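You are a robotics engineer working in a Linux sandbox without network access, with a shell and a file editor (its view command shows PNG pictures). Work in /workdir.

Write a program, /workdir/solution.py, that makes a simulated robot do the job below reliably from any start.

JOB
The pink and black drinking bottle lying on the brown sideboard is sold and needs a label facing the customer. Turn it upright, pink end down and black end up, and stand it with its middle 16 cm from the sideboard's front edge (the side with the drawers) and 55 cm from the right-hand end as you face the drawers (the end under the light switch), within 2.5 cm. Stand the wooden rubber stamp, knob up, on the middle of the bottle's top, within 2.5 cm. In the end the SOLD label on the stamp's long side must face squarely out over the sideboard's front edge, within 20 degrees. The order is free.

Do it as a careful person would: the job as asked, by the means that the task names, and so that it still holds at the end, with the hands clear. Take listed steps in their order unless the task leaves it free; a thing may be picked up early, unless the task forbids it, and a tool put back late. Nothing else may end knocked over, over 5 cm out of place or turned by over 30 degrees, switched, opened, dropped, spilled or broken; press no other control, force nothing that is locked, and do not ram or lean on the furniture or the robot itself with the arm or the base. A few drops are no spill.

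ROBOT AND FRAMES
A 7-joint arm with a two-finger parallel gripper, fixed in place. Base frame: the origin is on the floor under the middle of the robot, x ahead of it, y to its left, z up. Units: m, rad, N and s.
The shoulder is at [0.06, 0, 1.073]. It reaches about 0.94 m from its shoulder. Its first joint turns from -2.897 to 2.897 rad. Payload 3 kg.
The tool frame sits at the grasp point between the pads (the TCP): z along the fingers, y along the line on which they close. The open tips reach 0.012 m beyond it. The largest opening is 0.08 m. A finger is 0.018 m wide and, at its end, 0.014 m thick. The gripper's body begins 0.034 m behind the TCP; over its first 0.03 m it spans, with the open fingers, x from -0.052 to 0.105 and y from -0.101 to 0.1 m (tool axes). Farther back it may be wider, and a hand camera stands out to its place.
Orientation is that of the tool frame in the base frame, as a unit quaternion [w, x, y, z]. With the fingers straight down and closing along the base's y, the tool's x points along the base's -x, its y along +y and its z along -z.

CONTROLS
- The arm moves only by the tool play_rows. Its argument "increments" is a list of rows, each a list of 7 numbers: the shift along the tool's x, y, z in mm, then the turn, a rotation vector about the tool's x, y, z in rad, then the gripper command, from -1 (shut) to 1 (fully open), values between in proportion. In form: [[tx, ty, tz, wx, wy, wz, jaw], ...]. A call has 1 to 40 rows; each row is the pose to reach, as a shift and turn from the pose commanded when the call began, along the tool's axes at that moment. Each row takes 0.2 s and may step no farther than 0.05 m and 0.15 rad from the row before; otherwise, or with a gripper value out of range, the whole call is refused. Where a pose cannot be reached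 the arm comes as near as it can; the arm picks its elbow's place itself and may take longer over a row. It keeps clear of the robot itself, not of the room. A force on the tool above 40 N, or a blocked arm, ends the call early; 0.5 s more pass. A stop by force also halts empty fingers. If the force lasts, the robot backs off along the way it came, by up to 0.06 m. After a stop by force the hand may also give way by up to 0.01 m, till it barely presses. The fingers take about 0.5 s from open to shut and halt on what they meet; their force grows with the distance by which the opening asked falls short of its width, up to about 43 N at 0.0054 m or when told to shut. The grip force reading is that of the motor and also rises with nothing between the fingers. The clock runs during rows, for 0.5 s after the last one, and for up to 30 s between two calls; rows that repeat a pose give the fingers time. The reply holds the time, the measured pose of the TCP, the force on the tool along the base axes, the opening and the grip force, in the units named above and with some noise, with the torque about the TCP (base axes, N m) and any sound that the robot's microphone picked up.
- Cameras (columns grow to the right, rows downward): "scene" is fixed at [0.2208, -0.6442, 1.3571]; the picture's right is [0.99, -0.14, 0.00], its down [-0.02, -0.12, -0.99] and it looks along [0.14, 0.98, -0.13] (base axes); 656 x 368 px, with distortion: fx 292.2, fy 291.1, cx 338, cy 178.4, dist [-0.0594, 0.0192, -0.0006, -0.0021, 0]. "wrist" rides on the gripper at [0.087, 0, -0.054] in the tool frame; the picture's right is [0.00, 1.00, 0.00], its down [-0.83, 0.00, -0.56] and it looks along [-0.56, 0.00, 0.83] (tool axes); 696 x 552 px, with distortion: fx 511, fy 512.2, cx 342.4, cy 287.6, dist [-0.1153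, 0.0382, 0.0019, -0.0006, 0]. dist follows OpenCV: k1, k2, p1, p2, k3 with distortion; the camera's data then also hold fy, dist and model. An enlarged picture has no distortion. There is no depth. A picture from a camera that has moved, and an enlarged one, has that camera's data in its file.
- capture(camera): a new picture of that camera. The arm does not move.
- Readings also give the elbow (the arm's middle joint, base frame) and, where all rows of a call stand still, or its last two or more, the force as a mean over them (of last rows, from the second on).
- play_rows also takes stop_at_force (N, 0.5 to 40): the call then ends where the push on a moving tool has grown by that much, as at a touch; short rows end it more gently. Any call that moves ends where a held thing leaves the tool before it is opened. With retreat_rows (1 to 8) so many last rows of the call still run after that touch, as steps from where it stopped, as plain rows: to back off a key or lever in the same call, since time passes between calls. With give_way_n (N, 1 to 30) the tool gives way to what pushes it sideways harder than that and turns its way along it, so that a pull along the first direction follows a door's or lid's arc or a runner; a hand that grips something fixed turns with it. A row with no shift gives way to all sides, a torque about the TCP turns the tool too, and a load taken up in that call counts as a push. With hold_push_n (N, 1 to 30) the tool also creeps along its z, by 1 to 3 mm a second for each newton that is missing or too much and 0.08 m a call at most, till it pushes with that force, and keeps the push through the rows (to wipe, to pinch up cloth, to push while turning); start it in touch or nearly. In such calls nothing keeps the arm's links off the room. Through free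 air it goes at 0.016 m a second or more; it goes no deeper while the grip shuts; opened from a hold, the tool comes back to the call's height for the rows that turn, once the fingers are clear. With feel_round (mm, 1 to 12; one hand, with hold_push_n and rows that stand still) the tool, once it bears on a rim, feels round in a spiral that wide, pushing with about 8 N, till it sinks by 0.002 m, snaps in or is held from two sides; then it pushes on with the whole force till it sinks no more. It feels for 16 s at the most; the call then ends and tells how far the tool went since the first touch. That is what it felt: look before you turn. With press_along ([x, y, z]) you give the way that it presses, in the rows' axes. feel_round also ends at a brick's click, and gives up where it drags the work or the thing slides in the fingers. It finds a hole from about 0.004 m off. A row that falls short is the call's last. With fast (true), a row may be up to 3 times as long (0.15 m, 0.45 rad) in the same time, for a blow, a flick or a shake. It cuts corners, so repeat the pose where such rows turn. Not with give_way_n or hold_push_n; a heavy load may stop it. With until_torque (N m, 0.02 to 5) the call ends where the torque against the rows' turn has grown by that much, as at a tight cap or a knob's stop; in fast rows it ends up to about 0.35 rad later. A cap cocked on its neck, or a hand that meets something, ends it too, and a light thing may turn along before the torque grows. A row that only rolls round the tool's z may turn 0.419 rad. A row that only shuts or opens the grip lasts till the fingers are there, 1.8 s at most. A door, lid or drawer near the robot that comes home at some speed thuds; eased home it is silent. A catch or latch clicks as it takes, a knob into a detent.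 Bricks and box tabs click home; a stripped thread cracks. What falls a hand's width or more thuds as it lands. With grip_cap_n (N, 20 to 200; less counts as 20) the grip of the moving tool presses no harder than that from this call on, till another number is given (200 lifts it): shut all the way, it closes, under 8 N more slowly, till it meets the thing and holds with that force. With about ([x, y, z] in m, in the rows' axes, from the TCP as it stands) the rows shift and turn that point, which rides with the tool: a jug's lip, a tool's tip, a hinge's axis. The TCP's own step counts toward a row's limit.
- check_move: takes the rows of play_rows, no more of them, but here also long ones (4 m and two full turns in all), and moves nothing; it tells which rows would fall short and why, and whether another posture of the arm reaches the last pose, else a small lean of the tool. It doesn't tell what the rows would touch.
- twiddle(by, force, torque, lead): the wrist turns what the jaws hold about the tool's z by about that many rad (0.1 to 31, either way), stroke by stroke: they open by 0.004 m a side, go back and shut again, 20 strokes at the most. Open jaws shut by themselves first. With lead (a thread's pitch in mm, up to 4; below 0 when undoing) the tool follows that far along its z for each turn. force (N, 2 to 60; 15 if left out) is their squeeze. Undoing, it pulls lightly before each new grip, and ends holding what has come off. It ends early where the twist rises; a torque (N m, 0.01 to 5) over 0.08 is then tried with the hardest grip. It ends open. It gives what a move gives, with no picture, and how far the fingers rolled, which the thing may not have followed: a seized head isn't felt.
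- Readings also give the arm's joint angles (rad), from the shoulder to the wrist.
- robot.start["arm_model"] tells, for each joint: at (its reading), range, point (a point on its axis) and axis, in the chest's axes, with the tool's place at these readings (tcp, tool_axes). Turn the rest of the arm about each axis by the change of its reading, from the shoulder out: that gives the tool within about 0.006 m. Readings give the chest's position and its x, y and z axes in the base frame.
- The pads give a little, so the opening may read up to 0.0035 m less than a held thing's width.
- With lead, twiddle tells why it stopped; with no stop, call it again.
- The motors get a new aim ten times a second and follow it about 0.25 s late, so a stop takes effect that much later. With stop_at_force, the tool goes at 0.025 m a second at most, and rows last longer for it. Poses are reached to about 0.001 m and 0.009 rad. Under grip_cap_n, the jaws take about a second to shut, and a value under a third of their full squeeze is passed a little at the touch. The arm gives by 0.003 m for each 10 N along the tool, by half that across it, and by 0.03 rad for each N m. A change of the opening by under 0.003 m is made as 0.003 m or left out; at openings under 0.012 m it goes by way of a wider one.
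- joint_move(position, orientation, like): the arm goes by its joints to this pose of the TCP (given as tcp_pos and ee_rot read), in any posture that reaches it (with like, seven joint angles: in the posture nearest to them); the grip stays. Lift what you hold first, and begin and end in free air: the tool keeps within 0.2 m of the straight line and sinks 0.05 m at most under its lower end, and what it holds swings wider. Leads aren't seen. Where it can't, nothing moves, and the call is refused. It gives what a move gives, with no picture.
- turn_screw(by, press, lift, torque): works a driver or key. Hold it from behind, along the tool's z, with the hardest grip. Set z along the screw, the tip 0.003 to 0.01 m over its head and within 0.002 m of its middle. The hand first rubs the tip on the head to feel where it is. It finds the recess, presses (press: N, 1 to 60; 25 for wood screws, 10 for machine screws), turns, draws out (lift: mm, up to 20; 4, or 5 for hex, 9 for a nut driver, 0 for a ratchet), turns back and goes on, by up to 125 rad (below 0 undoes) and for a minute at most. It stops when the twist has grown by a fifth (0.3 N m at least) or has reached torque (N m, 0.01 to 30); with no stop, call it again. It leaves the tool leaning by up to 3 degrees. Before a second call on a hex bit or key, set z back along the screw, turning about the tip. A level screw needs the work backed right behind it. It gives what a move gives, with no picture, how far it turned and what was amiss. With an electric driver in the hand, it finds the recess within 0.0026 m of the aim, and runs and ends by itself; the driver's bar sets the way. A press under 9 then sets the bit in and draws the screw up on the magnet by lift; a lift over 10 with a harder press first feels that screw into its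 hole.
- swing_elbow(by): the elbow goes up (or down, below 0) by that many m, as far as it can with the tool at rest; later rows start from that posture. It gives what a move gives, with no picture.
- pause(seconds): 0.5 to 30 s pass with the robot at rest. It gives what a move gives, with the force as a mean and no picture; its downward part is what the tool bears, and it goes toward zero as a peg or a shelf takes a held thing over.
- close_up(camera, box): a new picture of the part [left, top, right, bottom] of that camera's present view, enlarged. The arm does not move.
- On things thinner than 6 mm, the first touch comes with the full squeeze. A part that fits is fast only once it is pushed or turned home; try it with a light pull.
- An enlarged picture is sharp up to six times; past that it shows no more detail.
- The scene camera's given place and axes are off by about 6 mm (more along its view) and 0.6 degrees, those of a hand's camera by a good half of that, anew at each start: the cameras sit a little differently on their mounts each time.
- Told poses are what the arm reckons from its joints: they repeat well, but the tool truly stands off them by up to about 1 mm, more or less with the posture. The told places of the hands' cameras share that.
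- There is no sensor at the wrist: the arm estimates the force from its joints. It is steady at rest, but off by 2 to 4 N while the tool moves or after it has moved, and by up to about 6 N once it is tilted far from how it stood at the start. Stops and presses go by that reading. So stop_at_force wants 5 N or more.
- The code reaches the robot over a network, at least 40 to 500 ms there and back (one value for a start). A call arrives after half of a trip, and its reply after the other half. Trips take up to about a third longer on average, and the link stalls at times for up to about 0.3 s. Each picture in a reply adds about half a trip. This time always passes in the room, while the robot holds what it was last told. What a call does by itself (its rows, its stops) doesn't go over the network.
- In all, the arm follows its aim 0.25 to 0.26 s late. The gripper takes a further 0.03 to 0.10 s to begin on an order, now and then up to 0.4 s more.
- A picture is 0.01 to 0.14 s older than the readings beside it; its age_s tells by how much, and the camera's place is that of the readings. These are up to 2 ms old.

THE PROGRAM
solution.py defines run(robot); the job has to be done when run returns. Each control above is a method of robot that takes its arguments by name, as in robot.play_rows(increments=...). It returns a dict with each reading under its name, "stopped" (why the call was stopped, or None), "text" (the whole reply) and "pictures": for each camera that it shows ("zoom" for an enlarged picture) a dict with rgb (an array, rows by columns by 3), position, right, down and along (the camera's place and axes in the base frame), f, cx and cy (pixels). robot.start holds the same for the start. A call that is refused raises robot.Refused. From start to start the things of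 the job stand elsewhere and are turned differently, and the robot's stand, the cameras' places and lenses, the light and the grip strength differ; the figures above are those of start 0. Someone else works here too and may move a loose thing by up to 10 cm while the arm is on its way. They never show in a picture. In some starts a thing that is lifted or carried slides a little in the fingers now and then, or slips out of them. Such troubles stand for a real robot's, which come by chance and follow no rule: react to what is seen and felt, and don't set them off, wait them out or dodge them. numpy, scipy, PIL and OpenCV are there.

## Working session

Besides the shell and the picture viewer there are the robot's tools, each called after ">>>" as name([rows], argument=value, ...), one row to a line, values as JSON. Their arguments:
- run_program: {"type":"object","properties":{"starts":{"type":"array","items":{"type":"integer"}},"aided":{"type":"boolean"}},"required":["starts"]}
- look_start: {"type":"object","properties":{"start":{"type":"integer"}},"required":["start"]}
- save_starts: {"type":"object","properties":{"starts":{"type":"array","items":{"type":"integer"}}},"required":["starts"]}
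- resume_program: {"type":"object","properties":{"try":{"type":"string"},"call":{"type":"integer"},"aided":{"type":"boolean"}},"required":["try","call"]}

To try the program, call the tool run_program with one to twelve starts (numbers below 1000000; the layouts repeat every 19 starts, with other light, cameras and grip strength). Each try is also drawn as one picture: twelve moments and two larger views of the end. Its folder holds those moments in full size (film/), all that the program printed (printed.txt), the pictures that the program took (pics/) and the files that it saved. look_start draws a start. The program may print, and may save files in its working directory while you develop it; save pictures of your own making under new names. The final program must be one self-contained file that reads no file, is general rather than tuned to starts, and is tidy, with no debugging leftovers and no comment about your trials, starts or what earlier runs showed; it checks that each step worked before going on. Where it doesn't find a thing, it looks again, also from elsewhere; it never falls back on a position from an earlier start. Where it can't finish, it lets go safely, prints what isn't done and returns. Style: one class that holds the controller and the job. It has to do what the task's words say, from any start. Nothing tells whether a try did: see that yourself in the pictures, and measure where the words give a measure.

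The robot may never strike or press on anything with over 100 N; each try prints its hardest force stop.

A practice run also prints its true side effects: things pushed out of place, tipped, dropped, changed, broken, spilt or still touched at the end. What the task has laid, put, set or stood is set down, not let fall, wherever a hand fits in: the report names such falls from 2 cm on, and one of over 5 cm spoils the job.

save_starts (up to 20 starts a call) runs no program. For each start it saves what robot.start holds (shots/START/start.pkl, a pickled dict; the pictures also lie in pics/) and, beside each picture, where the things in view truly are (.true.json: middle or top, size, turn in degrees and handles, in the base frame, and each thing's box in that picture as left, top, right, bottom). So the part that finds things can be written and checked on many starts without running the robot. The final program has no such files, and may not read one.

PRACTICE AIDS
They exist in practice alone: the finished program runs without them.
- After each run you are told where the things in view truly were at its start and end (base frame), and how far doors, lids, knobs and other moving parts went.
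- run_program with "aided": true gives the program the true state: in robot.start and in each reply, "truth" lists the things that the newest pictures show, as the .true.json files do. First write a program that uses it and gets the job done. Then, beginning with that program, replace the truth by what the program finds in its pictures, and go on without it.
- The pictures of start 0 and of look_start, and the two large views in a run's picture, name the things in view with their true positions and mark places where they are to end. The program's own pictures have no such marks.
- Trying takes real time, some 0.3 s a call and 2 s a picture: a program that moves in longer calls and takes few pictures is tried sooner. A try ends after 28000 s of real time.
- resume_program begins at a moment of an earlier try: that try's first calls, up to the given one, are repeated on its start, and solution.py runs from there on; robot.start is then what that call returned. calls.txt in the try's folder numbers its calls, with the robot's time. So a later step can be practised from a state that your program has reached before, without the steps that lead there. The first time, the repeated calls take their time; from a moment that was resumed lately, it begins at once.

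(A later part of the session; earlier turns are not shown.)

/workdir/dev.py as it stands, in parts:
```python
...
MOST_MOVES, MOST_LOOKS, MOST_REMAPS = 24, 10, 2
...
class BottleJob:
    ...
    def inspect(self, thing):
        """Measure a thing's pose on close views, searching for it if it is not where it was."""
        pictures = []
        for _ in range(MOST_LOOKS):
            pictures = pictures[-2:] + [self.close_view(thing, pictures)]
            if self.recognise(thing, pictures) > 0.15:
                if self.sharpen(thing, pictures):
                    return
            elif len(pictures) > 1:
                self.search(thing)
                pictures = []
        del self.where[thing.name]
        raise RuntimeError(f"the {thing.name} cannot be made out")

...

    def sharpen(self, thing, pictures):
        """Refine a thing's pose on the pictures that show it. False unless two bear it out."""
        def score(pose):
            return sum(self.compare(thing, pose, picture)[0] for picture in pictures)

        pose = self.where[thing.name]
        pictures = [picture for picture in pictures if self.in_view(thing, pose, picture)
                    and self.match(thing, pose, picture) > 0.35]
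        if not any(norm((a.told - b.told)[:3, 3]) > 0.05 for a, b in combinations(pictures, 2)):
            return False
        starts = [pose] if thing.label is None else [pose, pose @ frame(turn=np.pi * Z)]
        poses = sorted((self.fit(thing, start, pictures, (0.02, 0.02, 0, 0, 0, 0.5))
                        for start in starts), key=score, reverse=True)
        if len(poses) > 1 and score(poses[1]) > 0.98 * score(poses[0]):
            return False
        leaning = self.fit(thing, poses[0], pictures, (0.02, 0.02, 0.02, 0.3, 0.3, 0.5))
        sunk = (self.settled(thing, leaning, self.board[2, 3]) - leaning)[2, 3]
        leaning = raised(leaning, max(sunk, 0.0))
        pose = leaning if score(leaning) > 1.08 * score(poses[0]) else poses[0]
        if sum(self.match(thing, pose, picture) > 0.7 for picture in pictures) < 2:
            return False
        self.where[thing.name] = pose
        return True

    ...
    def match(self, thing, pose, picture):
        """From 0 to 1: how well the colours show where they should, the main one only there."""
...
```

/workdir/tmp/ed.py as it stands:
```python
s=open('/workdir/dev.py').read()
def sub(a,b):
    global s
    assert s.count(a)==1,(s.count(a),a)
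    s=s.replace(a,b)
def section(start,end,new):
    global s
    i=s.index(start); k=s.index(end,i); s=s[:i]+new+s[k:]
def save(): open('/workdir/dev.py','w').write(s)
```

```bash
cd /workdir/tmp; export OMP_NUM_THREADS=1 OPENBLAS_NUM_THREADS=1
export CASTS="[(r,y,l) for r in (0.15,0.42) for y in (-0.1,0.02) for l in (3.7,4.5)]"
python3 t_cast.py 019_start102 023_start116 024_start5021 033_start401 > cb_a.txt 2>&1 &
python3 t_cast.py 019_start107 028_start306 033_start408 028_start305 > cb_b.txt 2>&1; wait; grep -hv "is off" cb_a.txt cb_b.txt | tr -s ' '
```

```text
102 (0.15, -0.1, 3.7) first[ 0.02 0.01 -0.02] board[-1. -0. -1.] -0.1 depth+0 b 1/0 s 1/0 |b 2 e2 m0.90 |b 2 e1 m0.87 |s 2 e1 m0.90 y70 |s 2 e3 m0.95 y0
102 (0.15, -0.1, 4.5) first[ 0.02 0.02 -0.08] board[ 0. 1. -0.] 0.1 depth+0 b 1/0 s 1/0 |b 2 e2 m0.78 |b 2 e2 m0.80 |s 2 e1 m0.86 y69 |s 2 e2 m0.95 y0
102 (0.15, 0.02, 3.7) first[ 0.02 -0. -0.03] board[ 0. 0. -0.] -0.0 depth+0 b 1/0 s 1/0 |b 2 e1 m0.89 |b 2 e1 m0.87 |s 2 e1 m0.91 y70 |s 2 e2 m0.94 y1
102 (0.15, 0.02, 4.5) first[ 0.02 -0. -0.06] board[ 1. 1. -0.] 0.1 depth+0 b 0/1 s 0/0 |b 2 e2 m0.79 |b 2 e2 m0.81 |s 2 e1 m0.88 y70 |s 2 e2 m0.95 y0
102 (0.42, -0.1, 3.7) first[-0.12 0.04 0.17] board[ 1. -0. -1.] 0.0 depth+0 b 1/0 s 1/0 |b 2 e3 m0.91 |b 2 e3 m0.87 |s 2 e1 m0.91 y70 |s 2 e3 m0.95 y0
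102 (0.42, -0.1, 4.5) first[-0.05 0.03 -0.02] board[-0. 0. -0.] -0.1 depth+0 b 1/0 s 0/0 |b 2 e2 m0.76 |b 2 e2 m0.78 |s 2 e1 m0.88 y70 |s 2 e3 m0.90 y1
102 (0.42, 0.02, 3.7) first[-0.03 0.01 0.07] board[ 1. -0. -1.] 0.0 depth+0 b 1/1 s 1/0 |b 2 e2 m0.90 |b 2 e2 m0.88 |s 2 e1 m0.92 y70 |s 2 e3 m0.94 y1
102 (0.42, 0.02, 4.5) first[-0.02 0.01 -0. ] board[-1. -0. -0.] -0.1 depth+0 b 0/1 s 0/0 |b 2 e1 m0.75 |b 2 e1 m0.76 |s 2 e1 m0.87 y70 |s 2 e2 m0.88 y1
116 (0.15, -0.1, 3.7) first[ 0.02 0.01 -0.06] board[ 0. -1. -0.] -0.0 depth+0 b 1/1 s 0/0 |b 2 e2 m0.93 |b 2 e3 m0.88 |s 2 e1 m0.93 y70 |s 2 e5 m0.95 y0
116 (0.15, -0.1, 4.5) first[ 0.02 0.01 -0.11] board[-1. 0. 0.] 0.1 depth+0 b 0/0 s 0/0 |b 2 e2 m0.83 |b 2 e2 m0.80 |s 2 e1 m0.94 y70 |s 2 e5 m0.95 y0
116 (0.15, 0.02, 3.7) first[ 0.01 0. -0.06] board[-0. 0. 0.] -0.0 depth+0 b 0/0 s 1/0 |b 2 e1 m0.93 |b 2 e1 m0.87 |s 2 e1 m0.93 y71 |s 2 e4 m0.94 y0
116 (0.15, 0.02, 4.5) first[ 0.02 0. -0.1 ] board[-0. -0. 0.] 0.0 depth+0 b 0/1 s 0/0 |b 2 e2 m0.84 |b 2 e3 m0.80 |s 2 e1 m0.93 y71 |s 2 e5 m0.93 y0
116 (0.42, -0.1, 3.7) first[-0.12 0.03 0.15] board[ 1. 2. -1.] 0.2 depth+0 b 1/1 s 1/0 |b 2 e2 m0.93 |b 2 e2 m0.88 |s 2 e1 m0.93 y70 |s 2 e4 m0.94 y0
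116 (0.42, -0.1, 4.5) first[-0.1 0.03 -0.04] board[-0. 1. 0.] 0.1 depth+0 b 0/1 s 1/0 |b 2 e2 m0.82 |b 2 e2 m0.81 |s 2 e1 m0.90 y70 |s 2 e4 m0.84 y0
116 (0.42, 0.02, 3.7) first[-0.03 0.01 0.05] board[ 1. -0. 0.] -0.0 depth+0 b 0/0 s 0/0 |b 2 e2 m0.93 |b 2 e3 m0.89 |s 2 e1 m0.92 y70 |s 2 e4 m0.93 y1
116 (0.42, 0.02, 4.5) first[-0.03 0.01 -0.03] board[-1. -1. 0.] 0.0 depth+0 b 1/1 s 1/0 |b 2 e3 m0.80 |b 2 e3 m0.81 |s 2 e1 m0.82 y71 |s 2 e5 m0.79 y0
5021 (0.15, -0.1, 3.7) first[ 0.01 0.01 -0.05] board[-0. -0. 0.] 0.0 depth+0 b 1/0 s 0/0 |b 2 e1 m0.87 |b 2 e2 m0.78 |s 2 e2 m0.94 y70 |s 2 e2 m0.92 y0
5021 (0.15, -0.1, 4.5) first[ 0.02 0.02 -0.09] board[-3. 0. 1.] -0.1 depth-4 b 1/0 s 1/0 |b 2 e1 m0.76 |b 2 e1 m0.74 |s 2 e2 m0.94 y70 |s 2 e1 m0.93 y1
5021 (0.15, 0.02, 3.7) first[ 0.02 -0. -0.03] board[-1. 1. 0.] 0.0 depth+0 b 1/0 s 0/0 |b 2 e1 m0.88 |b 2 e1 m0.76 |s 2 e1 m0.94 y70 |s 2 e1 m0.94 y1
5021 (0.15, 0.02, 4.5) first[ 0.02 -0. -0.07] board[-1. -1. 0.] -0.2 depth+0 b 1/1 s 0/0 |b 2 e1 m0.78 |b 2 e1 m0.73 |s 2 e1 m0.94 y70 |s 2 e1 m0.89 y0
5021 (0.42, -0.1, 3.7) first[-0.11 0.03 0.22] board[-1. -0. 0.] 0.0 depth+0 b 1/1 s 1/0 |b 2 e2 m0.86 |b 2 e2 m0.75 |s 2 e1 m0.94 y70 |s 2 e1 m0.92 y1
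5021 (0.42, -0.1, 4.5) first[-0.04 0.03 -0.01] board[-2. -0. 0.] -0.1 depth+0 b 1/1 s 1/0 |b 2 e1 m0.74 |b 2 e1 m0.76 |s 2 e1 m0.87 y70 |s NO2 e1 m0.69 y1
5021 (0.42, 0.02, 3.7) first[-0.03 0.01 0.09] board[-2. -1. 0.] -0.2 depth+0 b 1/1 s 0/0 |b 2 e0 m0.86 |b 2 e0 m0.80 |s 2 e2 m0.93 y70 |s 2 e1 m0.92 y1
5021 (0.42, 0.02, 4.5) first[-0.03 0. 0.02] board[-2. -0. 0.] 0.0 depth+0 b 0/0 s 0/0 |b 2 e2 m0.73 |b 2 e2 m0.71 |s 2 e1 m0.79 y70 |s NO2 e1 m0.62 y1
401 (0.15, -0.1, 3.7) first[ 0.02 0.01 -0.07] board[ 0. 1. -0.] 0.1 depth+0 b 0/1 s 0/0 |b 2 e3 m0.90 |b 2 e3 m0.88 |s 2 e1 m0.79 y71 |s 2 e2 m0.92 y1
401 (0.15, -0.1, 4.5) first[ 0.02 0.01 -0.12] board[ 0. -0. 0.] 0.0 depth+0 b 1/1 s 0/0 |b 2 e4 m0.89 |b 2 e3 m0.86 |s 2 e1 m0.79 y71 |s 2 e3 m0.92 y1
401 (0.15, 0.02, 3.7) first[ 0.02 -0.01 -0.06] board[1. 1. 0.] 0.1 depth+0 b 1/1 s 1/0 |b 2 e4 m0.90 |b 2 e4 m0.88 |s 2 e1 m0.81 y71 |s 2 e3 m0.93 y0
401 (0.15, 0.02, 4.5) first[ 0.02 -0.01 -0.08] board[-0. -1. 0.] -0.1 depth+0 b 0/1 s 0/0 |b 2 e2 m0.90 |b 2 e2 m0.87 |s 2 e1 m0.80 y71 |s 2 e2 m0.91 y1
401 (0.42, -0.1, 3.7) first[-0.13 0.03 0.18] board[0. 0. 2.] 0.2 depth+0 b 2/1 s 2/0 |b 2 e3 m0.90 |b 2 e3 m0.88 |s 2 e3 m0.74 y71 |s 2 e1 m0.89 y1
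401 (0.42, -0.1, 4.5) first[-0.09 0.03 -0.03] board[0. 1. 0.] 0.1 depth+0 b 1/1 s 1/0 |b 2 e3 m0.87 |b 2 e3 m0.84 |s 2 e1 m0.79 y71 |s 2 e2 m0.87 y0
401 (0.42, 0.02, 3.7) first[-0.04 0. 0.05] board[ 0. -1. 1.] 0.0 depth+0 b 1/1 s 1/0 |b 2 e3 m0.91 |b 2 e3 m0.87 |s 2 e1 m0.80 y70 |s 2 e2 m0.92 y1
401 (0.42, 0.02, 4.5) first[-0.03 0. -0.01] board[-0. 0. 0.] 0.1 depth+0 b 1/1 s 1/0 |b 2 e3 m0.85 |b 2 e3 m0.82 |s 2 e2 m0.77 y71 |s 2 e2 m0.84 y0
107 (0.15, -0.1, 3.7) first[ 0.01 0.01 -0.04] board[ 1. -0. 1.] -0.1 depth+0 b 1/0 s 1/0 |b 2 e2 m0.89 |b 2 e1 m0.80 |s 2 e1 m0.93 y70 |s 2 e2 m0.95 y1
107 (0.15, -0.1, 4.5) first[ 0.02 0.01 -0.07] board[ 1. 1. -0.] -0.1 depth+0 b 1/1 s 0/0 |b 2 e3 m0.79 |b 2 e1 m0.78 |s 2 e1 m0.91 y70 |s 2 e2 m0.94 y1
107 (0.15, 0.02, 3.7) first[ 0.01 0. -0.01] board[2. 0. 0.] 0.0 depth+0 b 1/1 s 1/0 |b 2 e2 m0.90 |b 2 e1 m0.79 |s 2 e1 m0.92 y70 |s 2 e2 m0.93 y1
107 (0.15, 0.02, 4.5) first[ 0.01 0. -0.04] board[-1. -0. -0.] -0.2 depth+0 b 1/1 s 0/0 |b 2 e1 m0.82 |b 2 e1 m0.79 |s 2 e1 m0.91 y71 |s 2 e1 m0.91 y1
107 (0.42, -0.1, 3.7) first[-0.08 0.02 0.23] board[2. 0. 0.] 0.0 depth+0 b 1/1 s 1/0 |b 2 e3 m0.94 |b 2 e1 m0.84 |s 2 e1 m0.92 y70 |s 2 e2 m0.93 y1
107 (0.42, -0.1, 4.5) first[-0.03 0.02 0.04] board[ 2. 1. -0.] -0.0 depth+0 b 1/1 s 0/0 |b 2 e3 m0.78 |b 2 e1 m0.79 |s NO2 e2 m0.63 y70 |s 2 e2 m0.80 y1
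107 (0.42, 0.02, 3.7) first[-0.02 0.01 0.08] board[ 1. 1. -0.] -0.0 depth+0 b 0/0 s 1/0 |b 2 e1 m0.89 |b 2 e0 m0.82 |s 2 e1 m0.91 y70 |s 2 e1 m0.92 y1
107 (0.42, 0.02, 4.5) first[-0.02 0. 0.04] board[ 1. 0. -0.] -0.0 depth+0 b 1/1 s 0/0 |b 2 e2 m0.75 |b 2 e1 m0.76 |s NO2 e446 m0.00 y90 |s 2 e2 m0.76 y1
306 (0.15, -0.1, 3.7) first[ 0.02 0.01 -0.03] board[-2. -0. 0.] -0.0 depth+0 b 0/0 s 0/0 |b 2 e1 m0.94 |b 2 e1 m0.88 |s 2 e1 m0.82 y71 |s 2 e1 m0.94 y0
306 (0.15, -0.1, 4.5) first[ 0.02 0.01 -0.04] board[-2. -2. -0.] -0.1 depth+0 b 0/0 s 0/0 |b 2 e3 m0.89 |b 2 e3 m0.83 |s 2 e2 m0.84 y70 |s 2 e3 m0.95 y0
306 (0.15, 0.02, 3.7) first[ 0.02 0. -0.02] board[-1. -1. 0.] -0.2 depth+0 b 0/0 s 0/0 |b 2 e2 m0.94 |b 2 e2 m0.89 |s 2 e1 m0.82 y70 |s 2 e1 m0.95 y0
306 (0.15, 0.02, 4.5) first[ 0.02 0. -0.02] board[-3. -1. 0.] -0.1 depth+0 b 1/0 s 1/0 |b 2 e2 m0.90 |b 2 e2 m0.84 |s 2 e1 m0.83 y71 |s 2 e3 m0.94 y0
306 (0.42, -0.1, 3.7) first[-0.12 0.03 0.13] board[-1. -2. 0.] -0.2 depth+0 b 0/0 s 1/0 |b 2 e2 m0.94 |b 2 e2 m0.89 |s 2 e1 m0.81 y70 |s 2 e2 m0.95 y0
306 (0.42, -0.1, 4.5) first[-0.1 0.03 -0. ] board[-1. -1. 0.] 0.0 depth+0 b 0/0 s 0/0 |b 2 e3 m0.87 |b 2 e3 m0.82 |s 2 e2 m0.83 y70 |s 2 e3 m0.86 y0
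306 (0.42, 0.02, 3.7) first[-0.03 0.01 0.03] board[-1. -0. 0.] 0.0 depth+0 b 0/0 s 0/0 |b 2 e2 m0.94 |b 2 e2 m0.90 |s 2 e1 m0.80 y70 |s 2 e2 m0.95 y0
306 (0.42, 0.02, 4.5) first[-0.02 0.01 0.01] board[-3. -2. 0.] -0.2 depth+0 b 1/0 s 0/0 |b 2 e1 m0.85 |b 2 e2 m0.82 |s 2 e1 m0.81 y69 |s 2 e2 m0.83 y0
408 (0.15, -0.1, 3.7) first[ 0.01 0.01 -0.03] board[-1. -1. -0.] -0.2 depth+0 b 0/0 s 0/0 |b 2 e4 m0.96 |b 2 e3 m0.85 |s 2 e2 m0.94 y70 |s 2 e4 m0.92 y0
408 (0.15, -0.1, 4.5) first[ 0.02 0.01 -0.06] board[-2. -0. 0.] -0.2 depth-4 b 0/0 s 0/0 |b 2 e2 m0.96 |b 2 e1 m0.85 |s 2 e2 m0.93 y70 |s 2 e3 m0.93 y1
408 (0.15, 0.02, 3.7) first[ 0.01 0. -0.03] board[-1. 0. 0.] -0.0 depth+0 b 0/0 s 1/0 |b 2 e3 m0.96 |b 2 e2 m0.86 |s 2 e2 m0.94 y70 |s 2 e3 m0.93 y1
408 (0.15, 0.02, 4.5) first[ 0.01 0. -0.05] board[-1. 0. 0.] -0.0 depth+0 b 0/0 s 0/0 |b 2 e3 m0.96 |b 2 e3 m0.85 |s 2 e2 m0.93 y70 |s 2 e3 m0.90 y0
408 (0.42, -0.1, 3.7) first[-0.09 0.03 0.12] board[-1. 0. 0.] -0.0 depth+0 b 0/0 s 0/0 |b 2 e3 m0.96 |b 2 e3 m0.87 |s 2 e2 m0.93 y70 |s 2 e3 m0.92 y0
408 (0.42, -0.1, 4.5) first[-0.03 0.02 -0.01] board[-1. -1. -0.] -0.2 depth+0 b 0/0 s 0/0 |b 2 e4 m0.96 |b 2 e3 m0.85 |s 2 e2 m0.93 y70 |s 2 e4 m0.82 y1
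408 (0.42, 0.02, 3.7) first[-0.01 0. 0.04] board[-1. 0. -0.] -0.0 depth+0 b 0/0 s 1/0 |b 2 e3 m0.96 |b 2 e3 m0.88 |s 2 e2 m0.93 y70 |s 2 e3 m0.91 y1
408 (0.42, 0.02, 4.5) first[-0.01 0. 0. ] board[-2. -1. 0.] -0.2 depth+0 b 0/1 s 1/0 |b 2 e3 m0.94 |b 2 e3 m0.83 |s 2 e2 m0.92 y70 |s 2 e2 m0.83 y1
305 (0.15, -0.1, 3.7) first[ 0.01 0.01 -0.01] board[-1. -0. -0.] -0.2 depth+0 b 0/0 s 0/0 |b 2 e2 m0.95 |b 2 e2 m0.89 |s 2 e1 m0.88 y70 |s 2 e2 m0.93 y0
305 (0.15, -0.1, 4.5) first[ 0.02 0.01 -0.05] board[-1. 1. -0.] 0.0 depth+0 b 0/0 s 1/0 |b 2 e2 m0.94 |b 2 e2 m0.87 |s NO2 e1 m0.61 y71 |s 2 e1 m0.93 y0
305 (0.15, 0.02, 3.7) first[ 0.01 0. -0. ] board[-1. 1. -0.] -0.0 depth+0 b 0/0 s 0/0 |b 2 e2 m0.95 |b 2 e2 m0.89 |s 2 e2 m0.88 y70 |s 2 e2 m0.91 y0
305 (0.15, 0.02, 4.5) first[ 0.01 0. -0.04] board[-1. 1. 0.] 0.0 depth+0 b 0/0 s 0/0 |b 2 e2 m0.94 |b 2 e2 m0.88 |s 2 e1 m0.79 y70 |s 2 e2 m0.93 y0
305 (0.42, -0.1, 3.7) first[-0.09 0.03 0.16] board[-1. -0. 0.] 0.0 depth+0 b 1/0 s 0/0 |b 2 e2 m0.95 |b 2 e2 m0.88 |s 2 e2 m0.86 y70 |s 2 e2 m0.93 y1
305 (0.42, -0.1, 4.5) first[-0.04 0.02 -0.02] board[-1. 1. 0.] 0.0 depth+0 b 0/0 s 1/0 |b 2 e2 m0.94 |b 2 e2 m0.86 |s NO2 e2 m0.60 y71 |s 2 e2 m0.89 y1
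305 (0.42, 0.02, 3.7) first[-0.02 0.01 0.07] board[-1. -0. 0.] -0.1 depth+0 b 0/0 s 0/0 |b 2 e2 m0.95 |b 2 e2 m0.88 |s 2 e2 m0.89 y70 |s 2 e2 m0.92 y0
305 (0.42, 0.02, 4.5) first[-0.02 0. -0. ] board[-0. 1. -0.] 0.0 depth+0 b 0/0 s 1/0 |b 2 e1 m0.93 |b 2 e1 m0.85 |s NO2 e1 m0.57 y71 |s 2 e1 m0.90 y0
```

```bash
cd /workdir && python3 - <<'E'
exec(open('tmp/ed.py').read())
sub('''        """Measure a thing's pose on close views, searching for it if it is not where it was."""
        pictures = []
        for _ in range(MOST_LOOKS):
''','''        """Measure a thing's pose on close views, searching for it if it is not where it was.

        Where many views give no clear match, as in glare, a fainter one has to do.
        """
        pictures = []
        for look in range(MOST_LOOKS):
''')
sub("                if self.sharpen(thing, pictures):\n","                if self.sharpen(thing, pictures, 0.7 if look < MOST_LOOKS / 2 else 0.55):\n")
sub("    def sharpen(self, thing, pictures):\n","    def sharpen(self, thing, pictures, least_match):\n")
sub("        if sum(self.match(thing, pose, picture) > 0.7 for picture in pictures) < 2:","        if sum(self.match(thing, pose, picture) > least_match for picture in pictures) < 2:")
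save()
E
cp dev.py tmp/dev_v10.py && cp dev.py solution.py && python3 -m py_compile solution.py && awk 'length>100' solution.py | wc -l && md5sum solution.py && grep -n "sharpen(" solution.py && python3 -m pyflakes solution.py 2>&1 | head -3
```

```text
0
3c90ca9f248c5d5b120cc88e3fab45be  solution.py
1030:                if self.sharpen(thing, pictures, 0.7 if look < MOST_LOOKS / 2 else 0.55):
1134:    def sharpen(self, thing, pictures, least_match):
python3.13: No module named pyflakes
```

>>> run_program(starts=[403,412,413,414,415,416,417,418,419,420,421,422])

```text
start 403: the program ran to its end; ended at 158 s after 101 calls; force stops 0; side effects: none; picture: runs/035_start403/film.png
truly, at the start (base frame, m): child flask middle [0.315, 0.711, 0.836], turned 135.0 degrees; sideboard top top [0.421, 0.676, 0.8], turned -45.0 degrees; rubber stamp middle [0.617, 0.3, 0.839], turned -115.0 degrees
truly, at the end (base frame, m): child flask middle [0.458, 0.559, 0.875], turned 111.0 degrees; sideboard top top [0.421, 0.676, 0.8], turned -45.0 degrees; rubber stamp middle [0.457, 0.56, 0.989], turned -45.0 degrees
truly, parts that move: light switch rocker turns from -7 (shut) to 7 (open) degrees: 7 at the start, 7 to 7 on the way, 7 at the end; second light switch rocker turns from -7 (shut) to 7 (open) degrees: 7 at the start, 7 to 7 on the way, 7 at the end; third light switch rocker turns from -7 (shut) to 7 (open) degrees: 7 at the start, 7 to 7 on the way, 7 at the end; radio tuning knob turns from 0 (shut) to 270 (open) degrees: 0 at the start, 0 to 0 on the way, 0 at the end; radio volume knob turns from 0 (shut) to 270 (open) degrees: 0 at the start, 0 to 0 on the way, 0 at the end; top sideboard drawer slides from 0 (shut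) to 328 (open) mm: 0 at the start, 0 to 0 on the way, 0 at the end; second socket switch turns from -7 (shut) to 7 (open) degrees: 7 at the start, 7 to 7 on the way, 7 at the end; right sideboard door turns from 0 (shut) to 108 (open) degrees: 0 at the start, 0 to 0 on the way, 0 at the end

start 412: the program ran to its end; ended at 188 s after 103 calls; force stops 0; side effects: none; picture: runs/035_start412/film.png
truly, at the start (base frame, m): child flask middle [0.279, 0.746, 0.836], turned 135.0 degrees; sideboard top top [0.386, 0.711, 0.8], turned -45.0 degrees; rubber stamp middle [0.492, 0.434, 0.839], turned -115.0 degrees
truly, at the end (base frame, m): child flask middle [0.423, 0.594, 0.875], turned 125.0 degrees; sideboard top top [0.386, 0.711, 0.8], turned -45.0 degrees; rubber stamp middle [0.422, 0.596, 0.989], turned -51.0 degrees
truly, parts that move: light switch rocker turns from -7 (shut) to 7 (open) degrees: 7 at the start, 7 to 7 on the way, 7 at the end; second light switch rocker turns from -7 (shut) to 7 (open) degrees: 7 at the start, 7 to 7 on the way, 7 at the end; third light switch rocker turns from -7 (shut) to 7 (open) degrees: 7 at the start, 7 to 7 on the way, 7 at the end; top sideboard drawer slides from 0 (shut) to 328 (open) mm: 0 at the start, 0 to 0 on the way, 0 at the end; rechargeable desk fan vanes turns from 0 (shut) to 180 (open) degrees: 0 at the start, 0 to 0 on the way, 0 at the end; radio tuning knob turns from 0 (shut) to 270 (open) degrees: 0 at the start, 0 to 0 on the way, 0 at the end; radio volume knob turns from 0 (shut) to 270 (open) degrees: 0 at the start, 0 to 0 on the way, 0 at the end

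start 413: the program ran to its end; ended at 146 s after 101 calls; force stops 0; side effects: none; picture: runs/035_start413/film.png
truly, at the start (base frame, m): child flask middle [0.315, 0.781, 0.836], turned 135.0 degrees; sideboard top top [0.421, 0.747, 0.8], turned -45.0 degrees; rubber stamp middle [0.698, 0.4, 0.839], turned -115.0 degrees
truly, at the end (base frame, m): child flask middle [0.456, 0.63, 0.875], turned 111.0 degrees; sideboard top top [0.421, 0.747, 0.8], turned -45.0 degrees; rubber stamp middle [0.456, 0.633, 0.989], turned -45.0 degrees
truly, parts that move: top sideboard drawer slides from 0 (shut) to 328 (open) mm: 0 at the start, 0 to 0 on the way, 0 at the end; radio tuning knob turns from 0 (shut) to 270 (open) degrees: 0 at the start, 0 to 0 on the way, 0 at the end; radio volume knob turns from 0 (shut) to 270 (open) degrees: 0 at the start, 0 to 0 on the way, 0 at the end; right sideboard door turns from 0 (shut) to 108 (open) degrees: 0 at the start, 0 to 0 on the way, 0 at the end

start 414: the program ran to its end; ended at 168 s after 108 calls; force stops 0; side effects: none; picture: runs/035_start414/film.png
truly, at the start (base frame, m): child flask middle [0.385, 0.711, 0.836], turned 135.0 degrees; sideboard top top [0.492, 0.676, 0.8], turned -45.0 degrees; rubber stamp middle [0.537, 0.397, 0.839], turned -115.0 degrees
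truly, at the end (base frame, m): child flask middle [0.529, 0.558, 0.875], turned 95.0 degrees; sideboard top top [0.492, 0.676, 0.8], turned -45.0 degrees; rubber stamp middle [0.532, 0.559, 0.989], turned -45.0 degrees
truly, parts that move: radio tuning knob turns from 0 (shut) to 270 (open) degrees: 0 at the start, 0 to 0 on the way, 0 at the end; radio volume knob turns from 0 (shut) to 270 (open) degrees: 0 at the start, 0 to 0 on the way, 0 at the end; top sideboard drawer slides from 0 (shut) to 328 (open) mm: 0 at the start, 0 to 0 on the way, 0 at the end; rechargeable desk fan speed dial turns from 0 (shut) to 120 (open) degrees: 0 at the start, 0 to 0 on the way, 0 at the end; rechargeable desk fan vanes turns from 0 (shut) to 180 (open) degrees: 0 at the start, 0 to 0 on the way, 0 at the end

start 415: the program ran to its end; ended at 144 s after 105 calls; force stops 0; side effects: none; picture: runs/035_start415/film.png
truly, at the start (base frame, m): child flask middle [0.315, 0.711, 0.836], turned 135.0 degrees; sideboard top top [0.421, 0.676, 0.8], turned -45.0 degrees; rubber stamp middle [0.564, 0.378, 0.839], turned -115.0 degrees
truly, at the end (base frame, m): child flask middle [0.456, 0.56, 0.875], turned 110.0 degrees; sideboard top top [0.421, 0.676, 0.8], turned -45.0 degrees; rubber stamp middle [0.457, 0.56, 0.989], turned -45.0 degrees
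truly, parts that move: radio tuning knob turns from 0 (shut) to 270 (open) degrees: 0 at the start, 0 to 0 on the way, 0 at the end; top sideboard drawer slides from 0 (shut) to 328 (open) mm: 0 at the start, 0 to 0 on the way, 0 at the end; rechargeable desk fan speed dial turns from 0 (shut) to 120 (open) degrees: 0 at the start, 0 to 0 on the way, 0 at the end; rechargeable desk fan vanes turns from 0 (shut) to 180 (open) degrees: 0 at the start, 0 to 0 on the way, 0 at the end; radio volume knob turns from 0 (shut) to 270 (open) degrees: 0 at the start, 0 to 0 on the way, 0 at the end; right sideboard door turns from 0 (shut) to 108 (open) degrees: 0 at the start, 0 to 0 on the way, 0 at the end

start 416: the program ran to its end; ended at 153 s after 108 calls; force stops 0; side effects: none; picture: runs/035_start416/film.png
truly, at the start (base frame, m): child flask middle [0.315, 0.711, 0.836], turned 135.0 degrees; sideboard top top [0.421, 0.676, 0.8], turned -45.0 degrees; rubber stamp middle [0.588, 0.334, 0.839], turned -115.0 degrees; radio tuning knob middle [0.431, 0.814, 0.856], turned to 0.0 degrees (shut 0.0, open 270.0); radio volume knob middle [0.398, 0.848, 0.856], turned to 0.0 degrees (shut 0.0, open 270.0)
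truly, at the end (base frame, m): child flask middle [0.456, 0.558, 0.875], turned 112.0 degrees; sideboard top top [0.421, 0.676, 0.8], turned -45.0 degrees; rubber stamp middle [0.457, 0.559, 0.989], turned -46.0 degrees
truly, parts that move: radio tuning knob turns from 0 (shut) to 270 (open) degrees: 0 at the start, 0 to 0 on the way, 0 at the end; radio volume knob turns from 0 (shut) to 270 (open) degrees: 0 at the start, 0 to 0 on the way, 0 at the end; light switch rocker turns from -7 (shut) to 7 (open) degrees: 7 at the start, 7 to 7 on the way, 7 at the end; second light switch rocker turns from -7 (shut) to 7 (open) degrees: 7 at the start, 7 to 7 on the way, 7 at the end; third light switch rocker turns from -7 (shut) to 7 (open) degrees: 7 at the start, 7 to 7 on the way, 7 at the end; top sideboard drawer slides from 0 (shut) to 328 (open) mm: 0 at the start, 0 to 0 on the way, 0 at the end; rechargeable desk fan speed dial turns from 0 (shut) to 120 (open) degrees: 0 at the start, 0 to 0 on the way, 0 at the end; rechargeable desk fan vanes turns from 0 (shut) to 180 (open) degrees: 0 at the start, 0 to 0 on the way, 0 at the end

start 417: the program ran to its end; ended at 136 s after 103 calls; force stops 0; side effects: none; picture: runs/035_start417/film.png
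truly, at the start (base frame, m): child flask middle [0.279, 0.675, 0.836], turned 135.0 degrees; sideboard top top [0.386, 0.641, 0.8], turned -45.0 degrees; rubber stamp middle [0.397, 0.356, 0.839], turned -115.0 degrees; tall stick tin middle [0.721, 0.156, 0.895], turned 135.0 degrees; ink pad middle [0.643, 0.417, 0.808], turned -45.0 degrees
truly, at the end (base frame, m): child flask middle [0.423, 0.521, 0.875], turned 127.0 degrees; sideboard top top [0.386, 0.641, 0.8], turned -45.0 degrees; rubber stamp middle [0.422, 0.524, 0.989], turned -46.0 degrees
truly, parts that move: light switch rocker turns from -7 (shut) to 7 (open) degrees: 7 at the start, 7 to 7 on the way, 7 at the end; second light switch rocker turns from -7 (shut) to 7 (open) degrees: 7 at the start, 7 to 7 on the way, 7 at the end; third light switch rocker turns from -7 (shut) to 7 (open) degrees: 7 at the start, 7 to 7 on the way, 7 at the end; radio tuning knob turns from 0 (shut) to 270 (open) degrees: 0 at the start, 0 to 0 on the way, 0 at the end; radio volume knob turns from 0 (shut) to 270 (open) degrees: 0 at the start, 0 to 0 on the way, 0 at the end; top sideboard drawer slides from 0 (shut) to 328 (open) mm: 0 at the start, 0 to 0 on the way, 0 at the end; rechargeable desk fan speed dial turns from 0 (shut) to 120 (open) degrees: 0 at the start, 0 to 0 on the way, 0 at the end; second socket switch turns from -7 (shut) to 7 (open) degrees: 7 at the start, 7 to 7 on the way, 7 at the end

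start 418: the program ran to its end; ended at 144 s after 97 calls; force stops 0; side effects: none; picture: runs/035_start418/film.png
truly, at the start (base frame, m): child flask middle [0.35, 0.675, 0.836], turned 135.0 degrees; sideboard top top [0.457, 0.641, 0.8], turned -45.0 degrees; rubber stamp middle [0.734, 0.303, 0.839], turned -115.0 degrees
truly, at the end (base frame, m): child flask middle [0.492, 0.525, 0.875], turned 111.0 degrees; sideboard top top [0.457, 0.641, 0.8], turned -45.0 degrees; rubber stamp middle [0.492, 0.524, 0.989], turned -46.0 degrees
truly, parts that move: radio tuning knob turns from 0 (shut) to 270 (open) degrees: 0 at the start, 0 to 0 on the way, 0 at the end; radio volume knob turns from 0 (shut) to 270 (open) degrees: 0 at the start, 0 to 0 on the way, 0 at the end; top sideboard drawer slides from 0 (shut) to 328 (open) mm: 0 at the start, 0 to 0 on the way, 0 at the end; rechargeable desk fan speed dial turns from 0 (shut) to 120 (open) degrees: 0 at the start, 0 to 0 on the way, 0 at the end; rechargeable desk fan vanes turns from 0 (shut) to 180 (open) degrees: 0 at the start, 0 to 0 on the way, 0 at the end

start 419: the program ran to its end; ended at 291 s after 168 calls; force stops 0; side effects: none; picture: runs/035_start419/film.png
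truly, at the start (base frame, m): child flask middle [0.244, 0.711, 0.836], turned 135.0 degrees; sideboard top top [0.351, 0.676, 0.8], turned -45.0 degrees; rubber stamp middle [0.568, 0.245, 0.839], turned -115.0 degrees
truly, at the end (base frame, m): child flask middle [0.386, 0.559, 0.875], turned 125.0 degrees; sideboard top top [0.351, 0.676, 0.8], turned -45.0 degrees; rubber stamp middle [0.385, 0.56, 0.989], turned -46.0 degrees
truly, parts that move: radio tuning knob turns from 0 (shut) to 270 (open) degrees: 0 at the start, 0 to 0 on the way, 0 at the end; radio volume knob turns from 0 (shut) to 270 (open) degrees: 0 at the start, 0 to 0 on the way, 0 at the end; rechargeable desk fan speed dial turns from 0 (shut) to 120 (open) degrees: 0 at the start, 0 to 0 on the way, 0 at the end; rechargeable desk fan vanes turns from 0 (shut) to 180 (open) degrees: 0 at the start, 0 to 0 on the way, 0 at the end; top sideboard drawer slides from 0 (shut) to 328 (open) mm: 0 at the start, 0 to 0 on the way, 0 at the end; right sideboard door turns from 0 (shut) to 108 (open) degrees: 0 at the start, 0 to 0 on the way, 0 at the end

start 420: the program ran to its end; ended at 159 s after 107 calls; force stops 0; side effects: none; picture: runs/035_start420/film.png
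truly, at the start (base frame, m): child flask middle [0.385, 0.711, 0.836], turned 135.0 degrees; sideboard top top [0.492, 0.676, 0.8], turned -45.0 degrees; rubber stamp middle [0.569, 0.481, 0.839], turned -115.0 degrees; tall stick tin middle [0.827, 0.191, 0.895], turned 135.0 degrees
truly, at the end (base frame, m): child flask middle [0.528, 0.559, 0.875], turned 81.0 degrees; sideboard top top [0.492, 0.676, 0.8], turned -45.0 degrees; rubber stamp middle [0.531, 0.559, 0.989], turned -46.0 degrees
truly, parts that move: light switch rocker turns from -7 (shut) to 7 (open) degrees: 7 at the start, 7 to 7 on the way, 7 at the end; second light switch rocker turns from -7 (shut) to 7 (open) degrees: 7 at the start, 7 to 7 on the way, 7 at the end; third light switch rocker turns from -7 (shut) to 7 (open) degrees: 7 at the start, 7 to 7 on the way, 7 at the end; radio volume knob turns from 0 (shut) to 270 (open) degrees: 0 at the start, 0 to 0 on the way, 0 at the end; top sideboard drawer slides from 0 (shut) to 328 (open) mm: 0 at the start, 0 to 0 on the way, 0 at the end; rechargeable desk fan speed dial turns from 0 (shut) to 120 (open) degrees: 0 at the start, 0 to 0 on the way, 0 at the end; rechargeable desk fan vanes turns from 0 (shut) to 180 (open) degrees: 0 at the start, 0 to 0 on the way, 0 at the end; radio tuning knob turns from 0 (shut) to 270 (open) degrees: 0 at the start, 0 to 0 on the way, 0 at the end

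start 421: the program ran to its end; ended at 178 s after 101 calls; force stops 0; side effects: none; picture: runs/035_start421/film.png
truly, at the start (base frame, m): child flask middle [0.279, 0.675, 0.836], turned 135.0 degrees; sideboard top top [0.386, 0.641, 0.8], turned -45.0 degrees; rubber stamp middle [0.551, 0.466, 0.839], turned -115.0 degrees
truly, at the end (base frame, m): child flask middle [0.42, 0.524, 0.875], turned 111.0 degrees; sideboard top top [0.386, 0.641, 0.8], turned -45.0 degrees; rubber stamp middle [0.421, 0.527, 0.989], turned -46.0 degrees
truly, parts that move: light switch rocker turns from -7 (shut) to 7 (open) degrees: 7 at the start, 7 to 7 on the way, 7 at the end; second light switch rocker turns from -7 (shut) to 7 (open) degrees: 7 at the start, 7 to 7 on the way, 7 at the end; third light switch rocker turns from -7 (shut) to 7 (open) degrees: 7 at the start, 7 to 7 on the way, 7 at the end; radio tuning knob turns from 0 (shut) to 270 (open) degrees: 0 at the start, 0 to 0 on the way, 0 at the end; radio volume knob turns from 0 (shut) to 270 (open) degrees: 0 at the start, 0 to 0 on the way, 0 at the end; top sideboard drawer slides from 0 (shut) to 328 (open) mm: 0 at the start, 0 to 0 on the way, 0 at the end

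start 422: the program ran to its end; ended at 137 s after 100 calls; force stops 0; side effects: none; picture: runs/035_start422/film.png
truly, at the start (base frame, m): child flask middle [0.315, 0.711, 0.836], turned 135.0 degrees; sideboard top top [0.421, 0.676, 0.8], turned -45.0 degrees; rubber stamp middle [0.617, 0.3, 0.839], turned -115.0 degrees
truly, at the end (base frame, m): child flask middle [0.457, 0.559, 0.875], turned 112.0 degrees; sideboard top top [0.421, 0.676, 0.8], turned -45.0 degrees; rubber stamp middle [0.456, 0.561, 0.989], turned -44.0 degrees
truly, parts that move: light switch rocker turns from -7 (shut) to 7 (open) degrees: 7 at the start, 7 to 7 on the way, 7 at the end; second light switch rocker turns from -7 (shut) to 7 (open) degrees: 7 at the start, 7 to 7 on the way, 7 at the end; third light switch rocker turns from -7 (shut) to 7 (open) degrees: 7 at the start, 7 to 7 on the way, 7 at the end; top sideboard drawer slides from 0 (shut) to 328 (open) mm: 0 at the start, 0 to 0 on the way, 0 at the end; rechargeable desk fan speed dial turns from 0 (shut) to 120 (open) degrees: 0 at the start, 0 to 0 on the way, 0 at the end; rechargeable desk fan vanes turns from 0 (shut) to 180 (open) degrees: 0 at the start, 0 to 0 on the way, 0 at the end; radio tuning knob turns from 0 (shut) to 270 (open) degrees: 0 at the start, 0 to 0 on the way, 0 at the end; radio volume knob turns from 0 (shut) to 270 (open) degrees: 0 at the start, 0 to 0 on the way, 0 at the end
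```

```bash
cd /workdir && cat > tmp/contact.py <<'E'
import sys,glob,json
from PIL import Image, ImageDraw
run=sys.argv[1]; first=int(sys.argv[2])
f=sorted(glob.glob(f'/workdir/runs/{run}/pics/*wrist.png'))
L=[l.split() for l in open(f'/workdir/runs/{run}/calls.txt') if l[0].isdigit()]
caps=[0]+[int(l[0]) for l in L if l[3]=='capture']
print(''.join({'c':'C','j':'j','p':'p'}[l[3][0]] for l in L))
want=[c for c in caps if c>=first][:36]; n=6; w,h=232,184
W=Image.new('RGB',(w*n,h*((len(want)+n-1)//n)))
for k,c in enumerate(want):
    i=Image.open(f[caps.index(c)]).resize((w,h)); ImageDraw.Draw(i).text((4,4),'call %d'%c,fill=(255,255,0)); W.paste(i,((k%n)*w,(k//n)*h))
W.save('/workdir/tmp/contact.png')
E
python3 tmp/contact.py 035_start419 28
```

```text
pjjjCpCjCjCjCjCjjjjjjCjjCjCjCjCpjjjjCppCppjjjjjjCpppppjjCjjCjjjjCjCpjCppCpppppjCjjCjjCjjjCpjjjjCppCppjjjjjjjCpppppjjCjjCjCjCpjjCppCppjjjjjCpppppjjjjjjCjjjjjjjCjCjjjjCj
```

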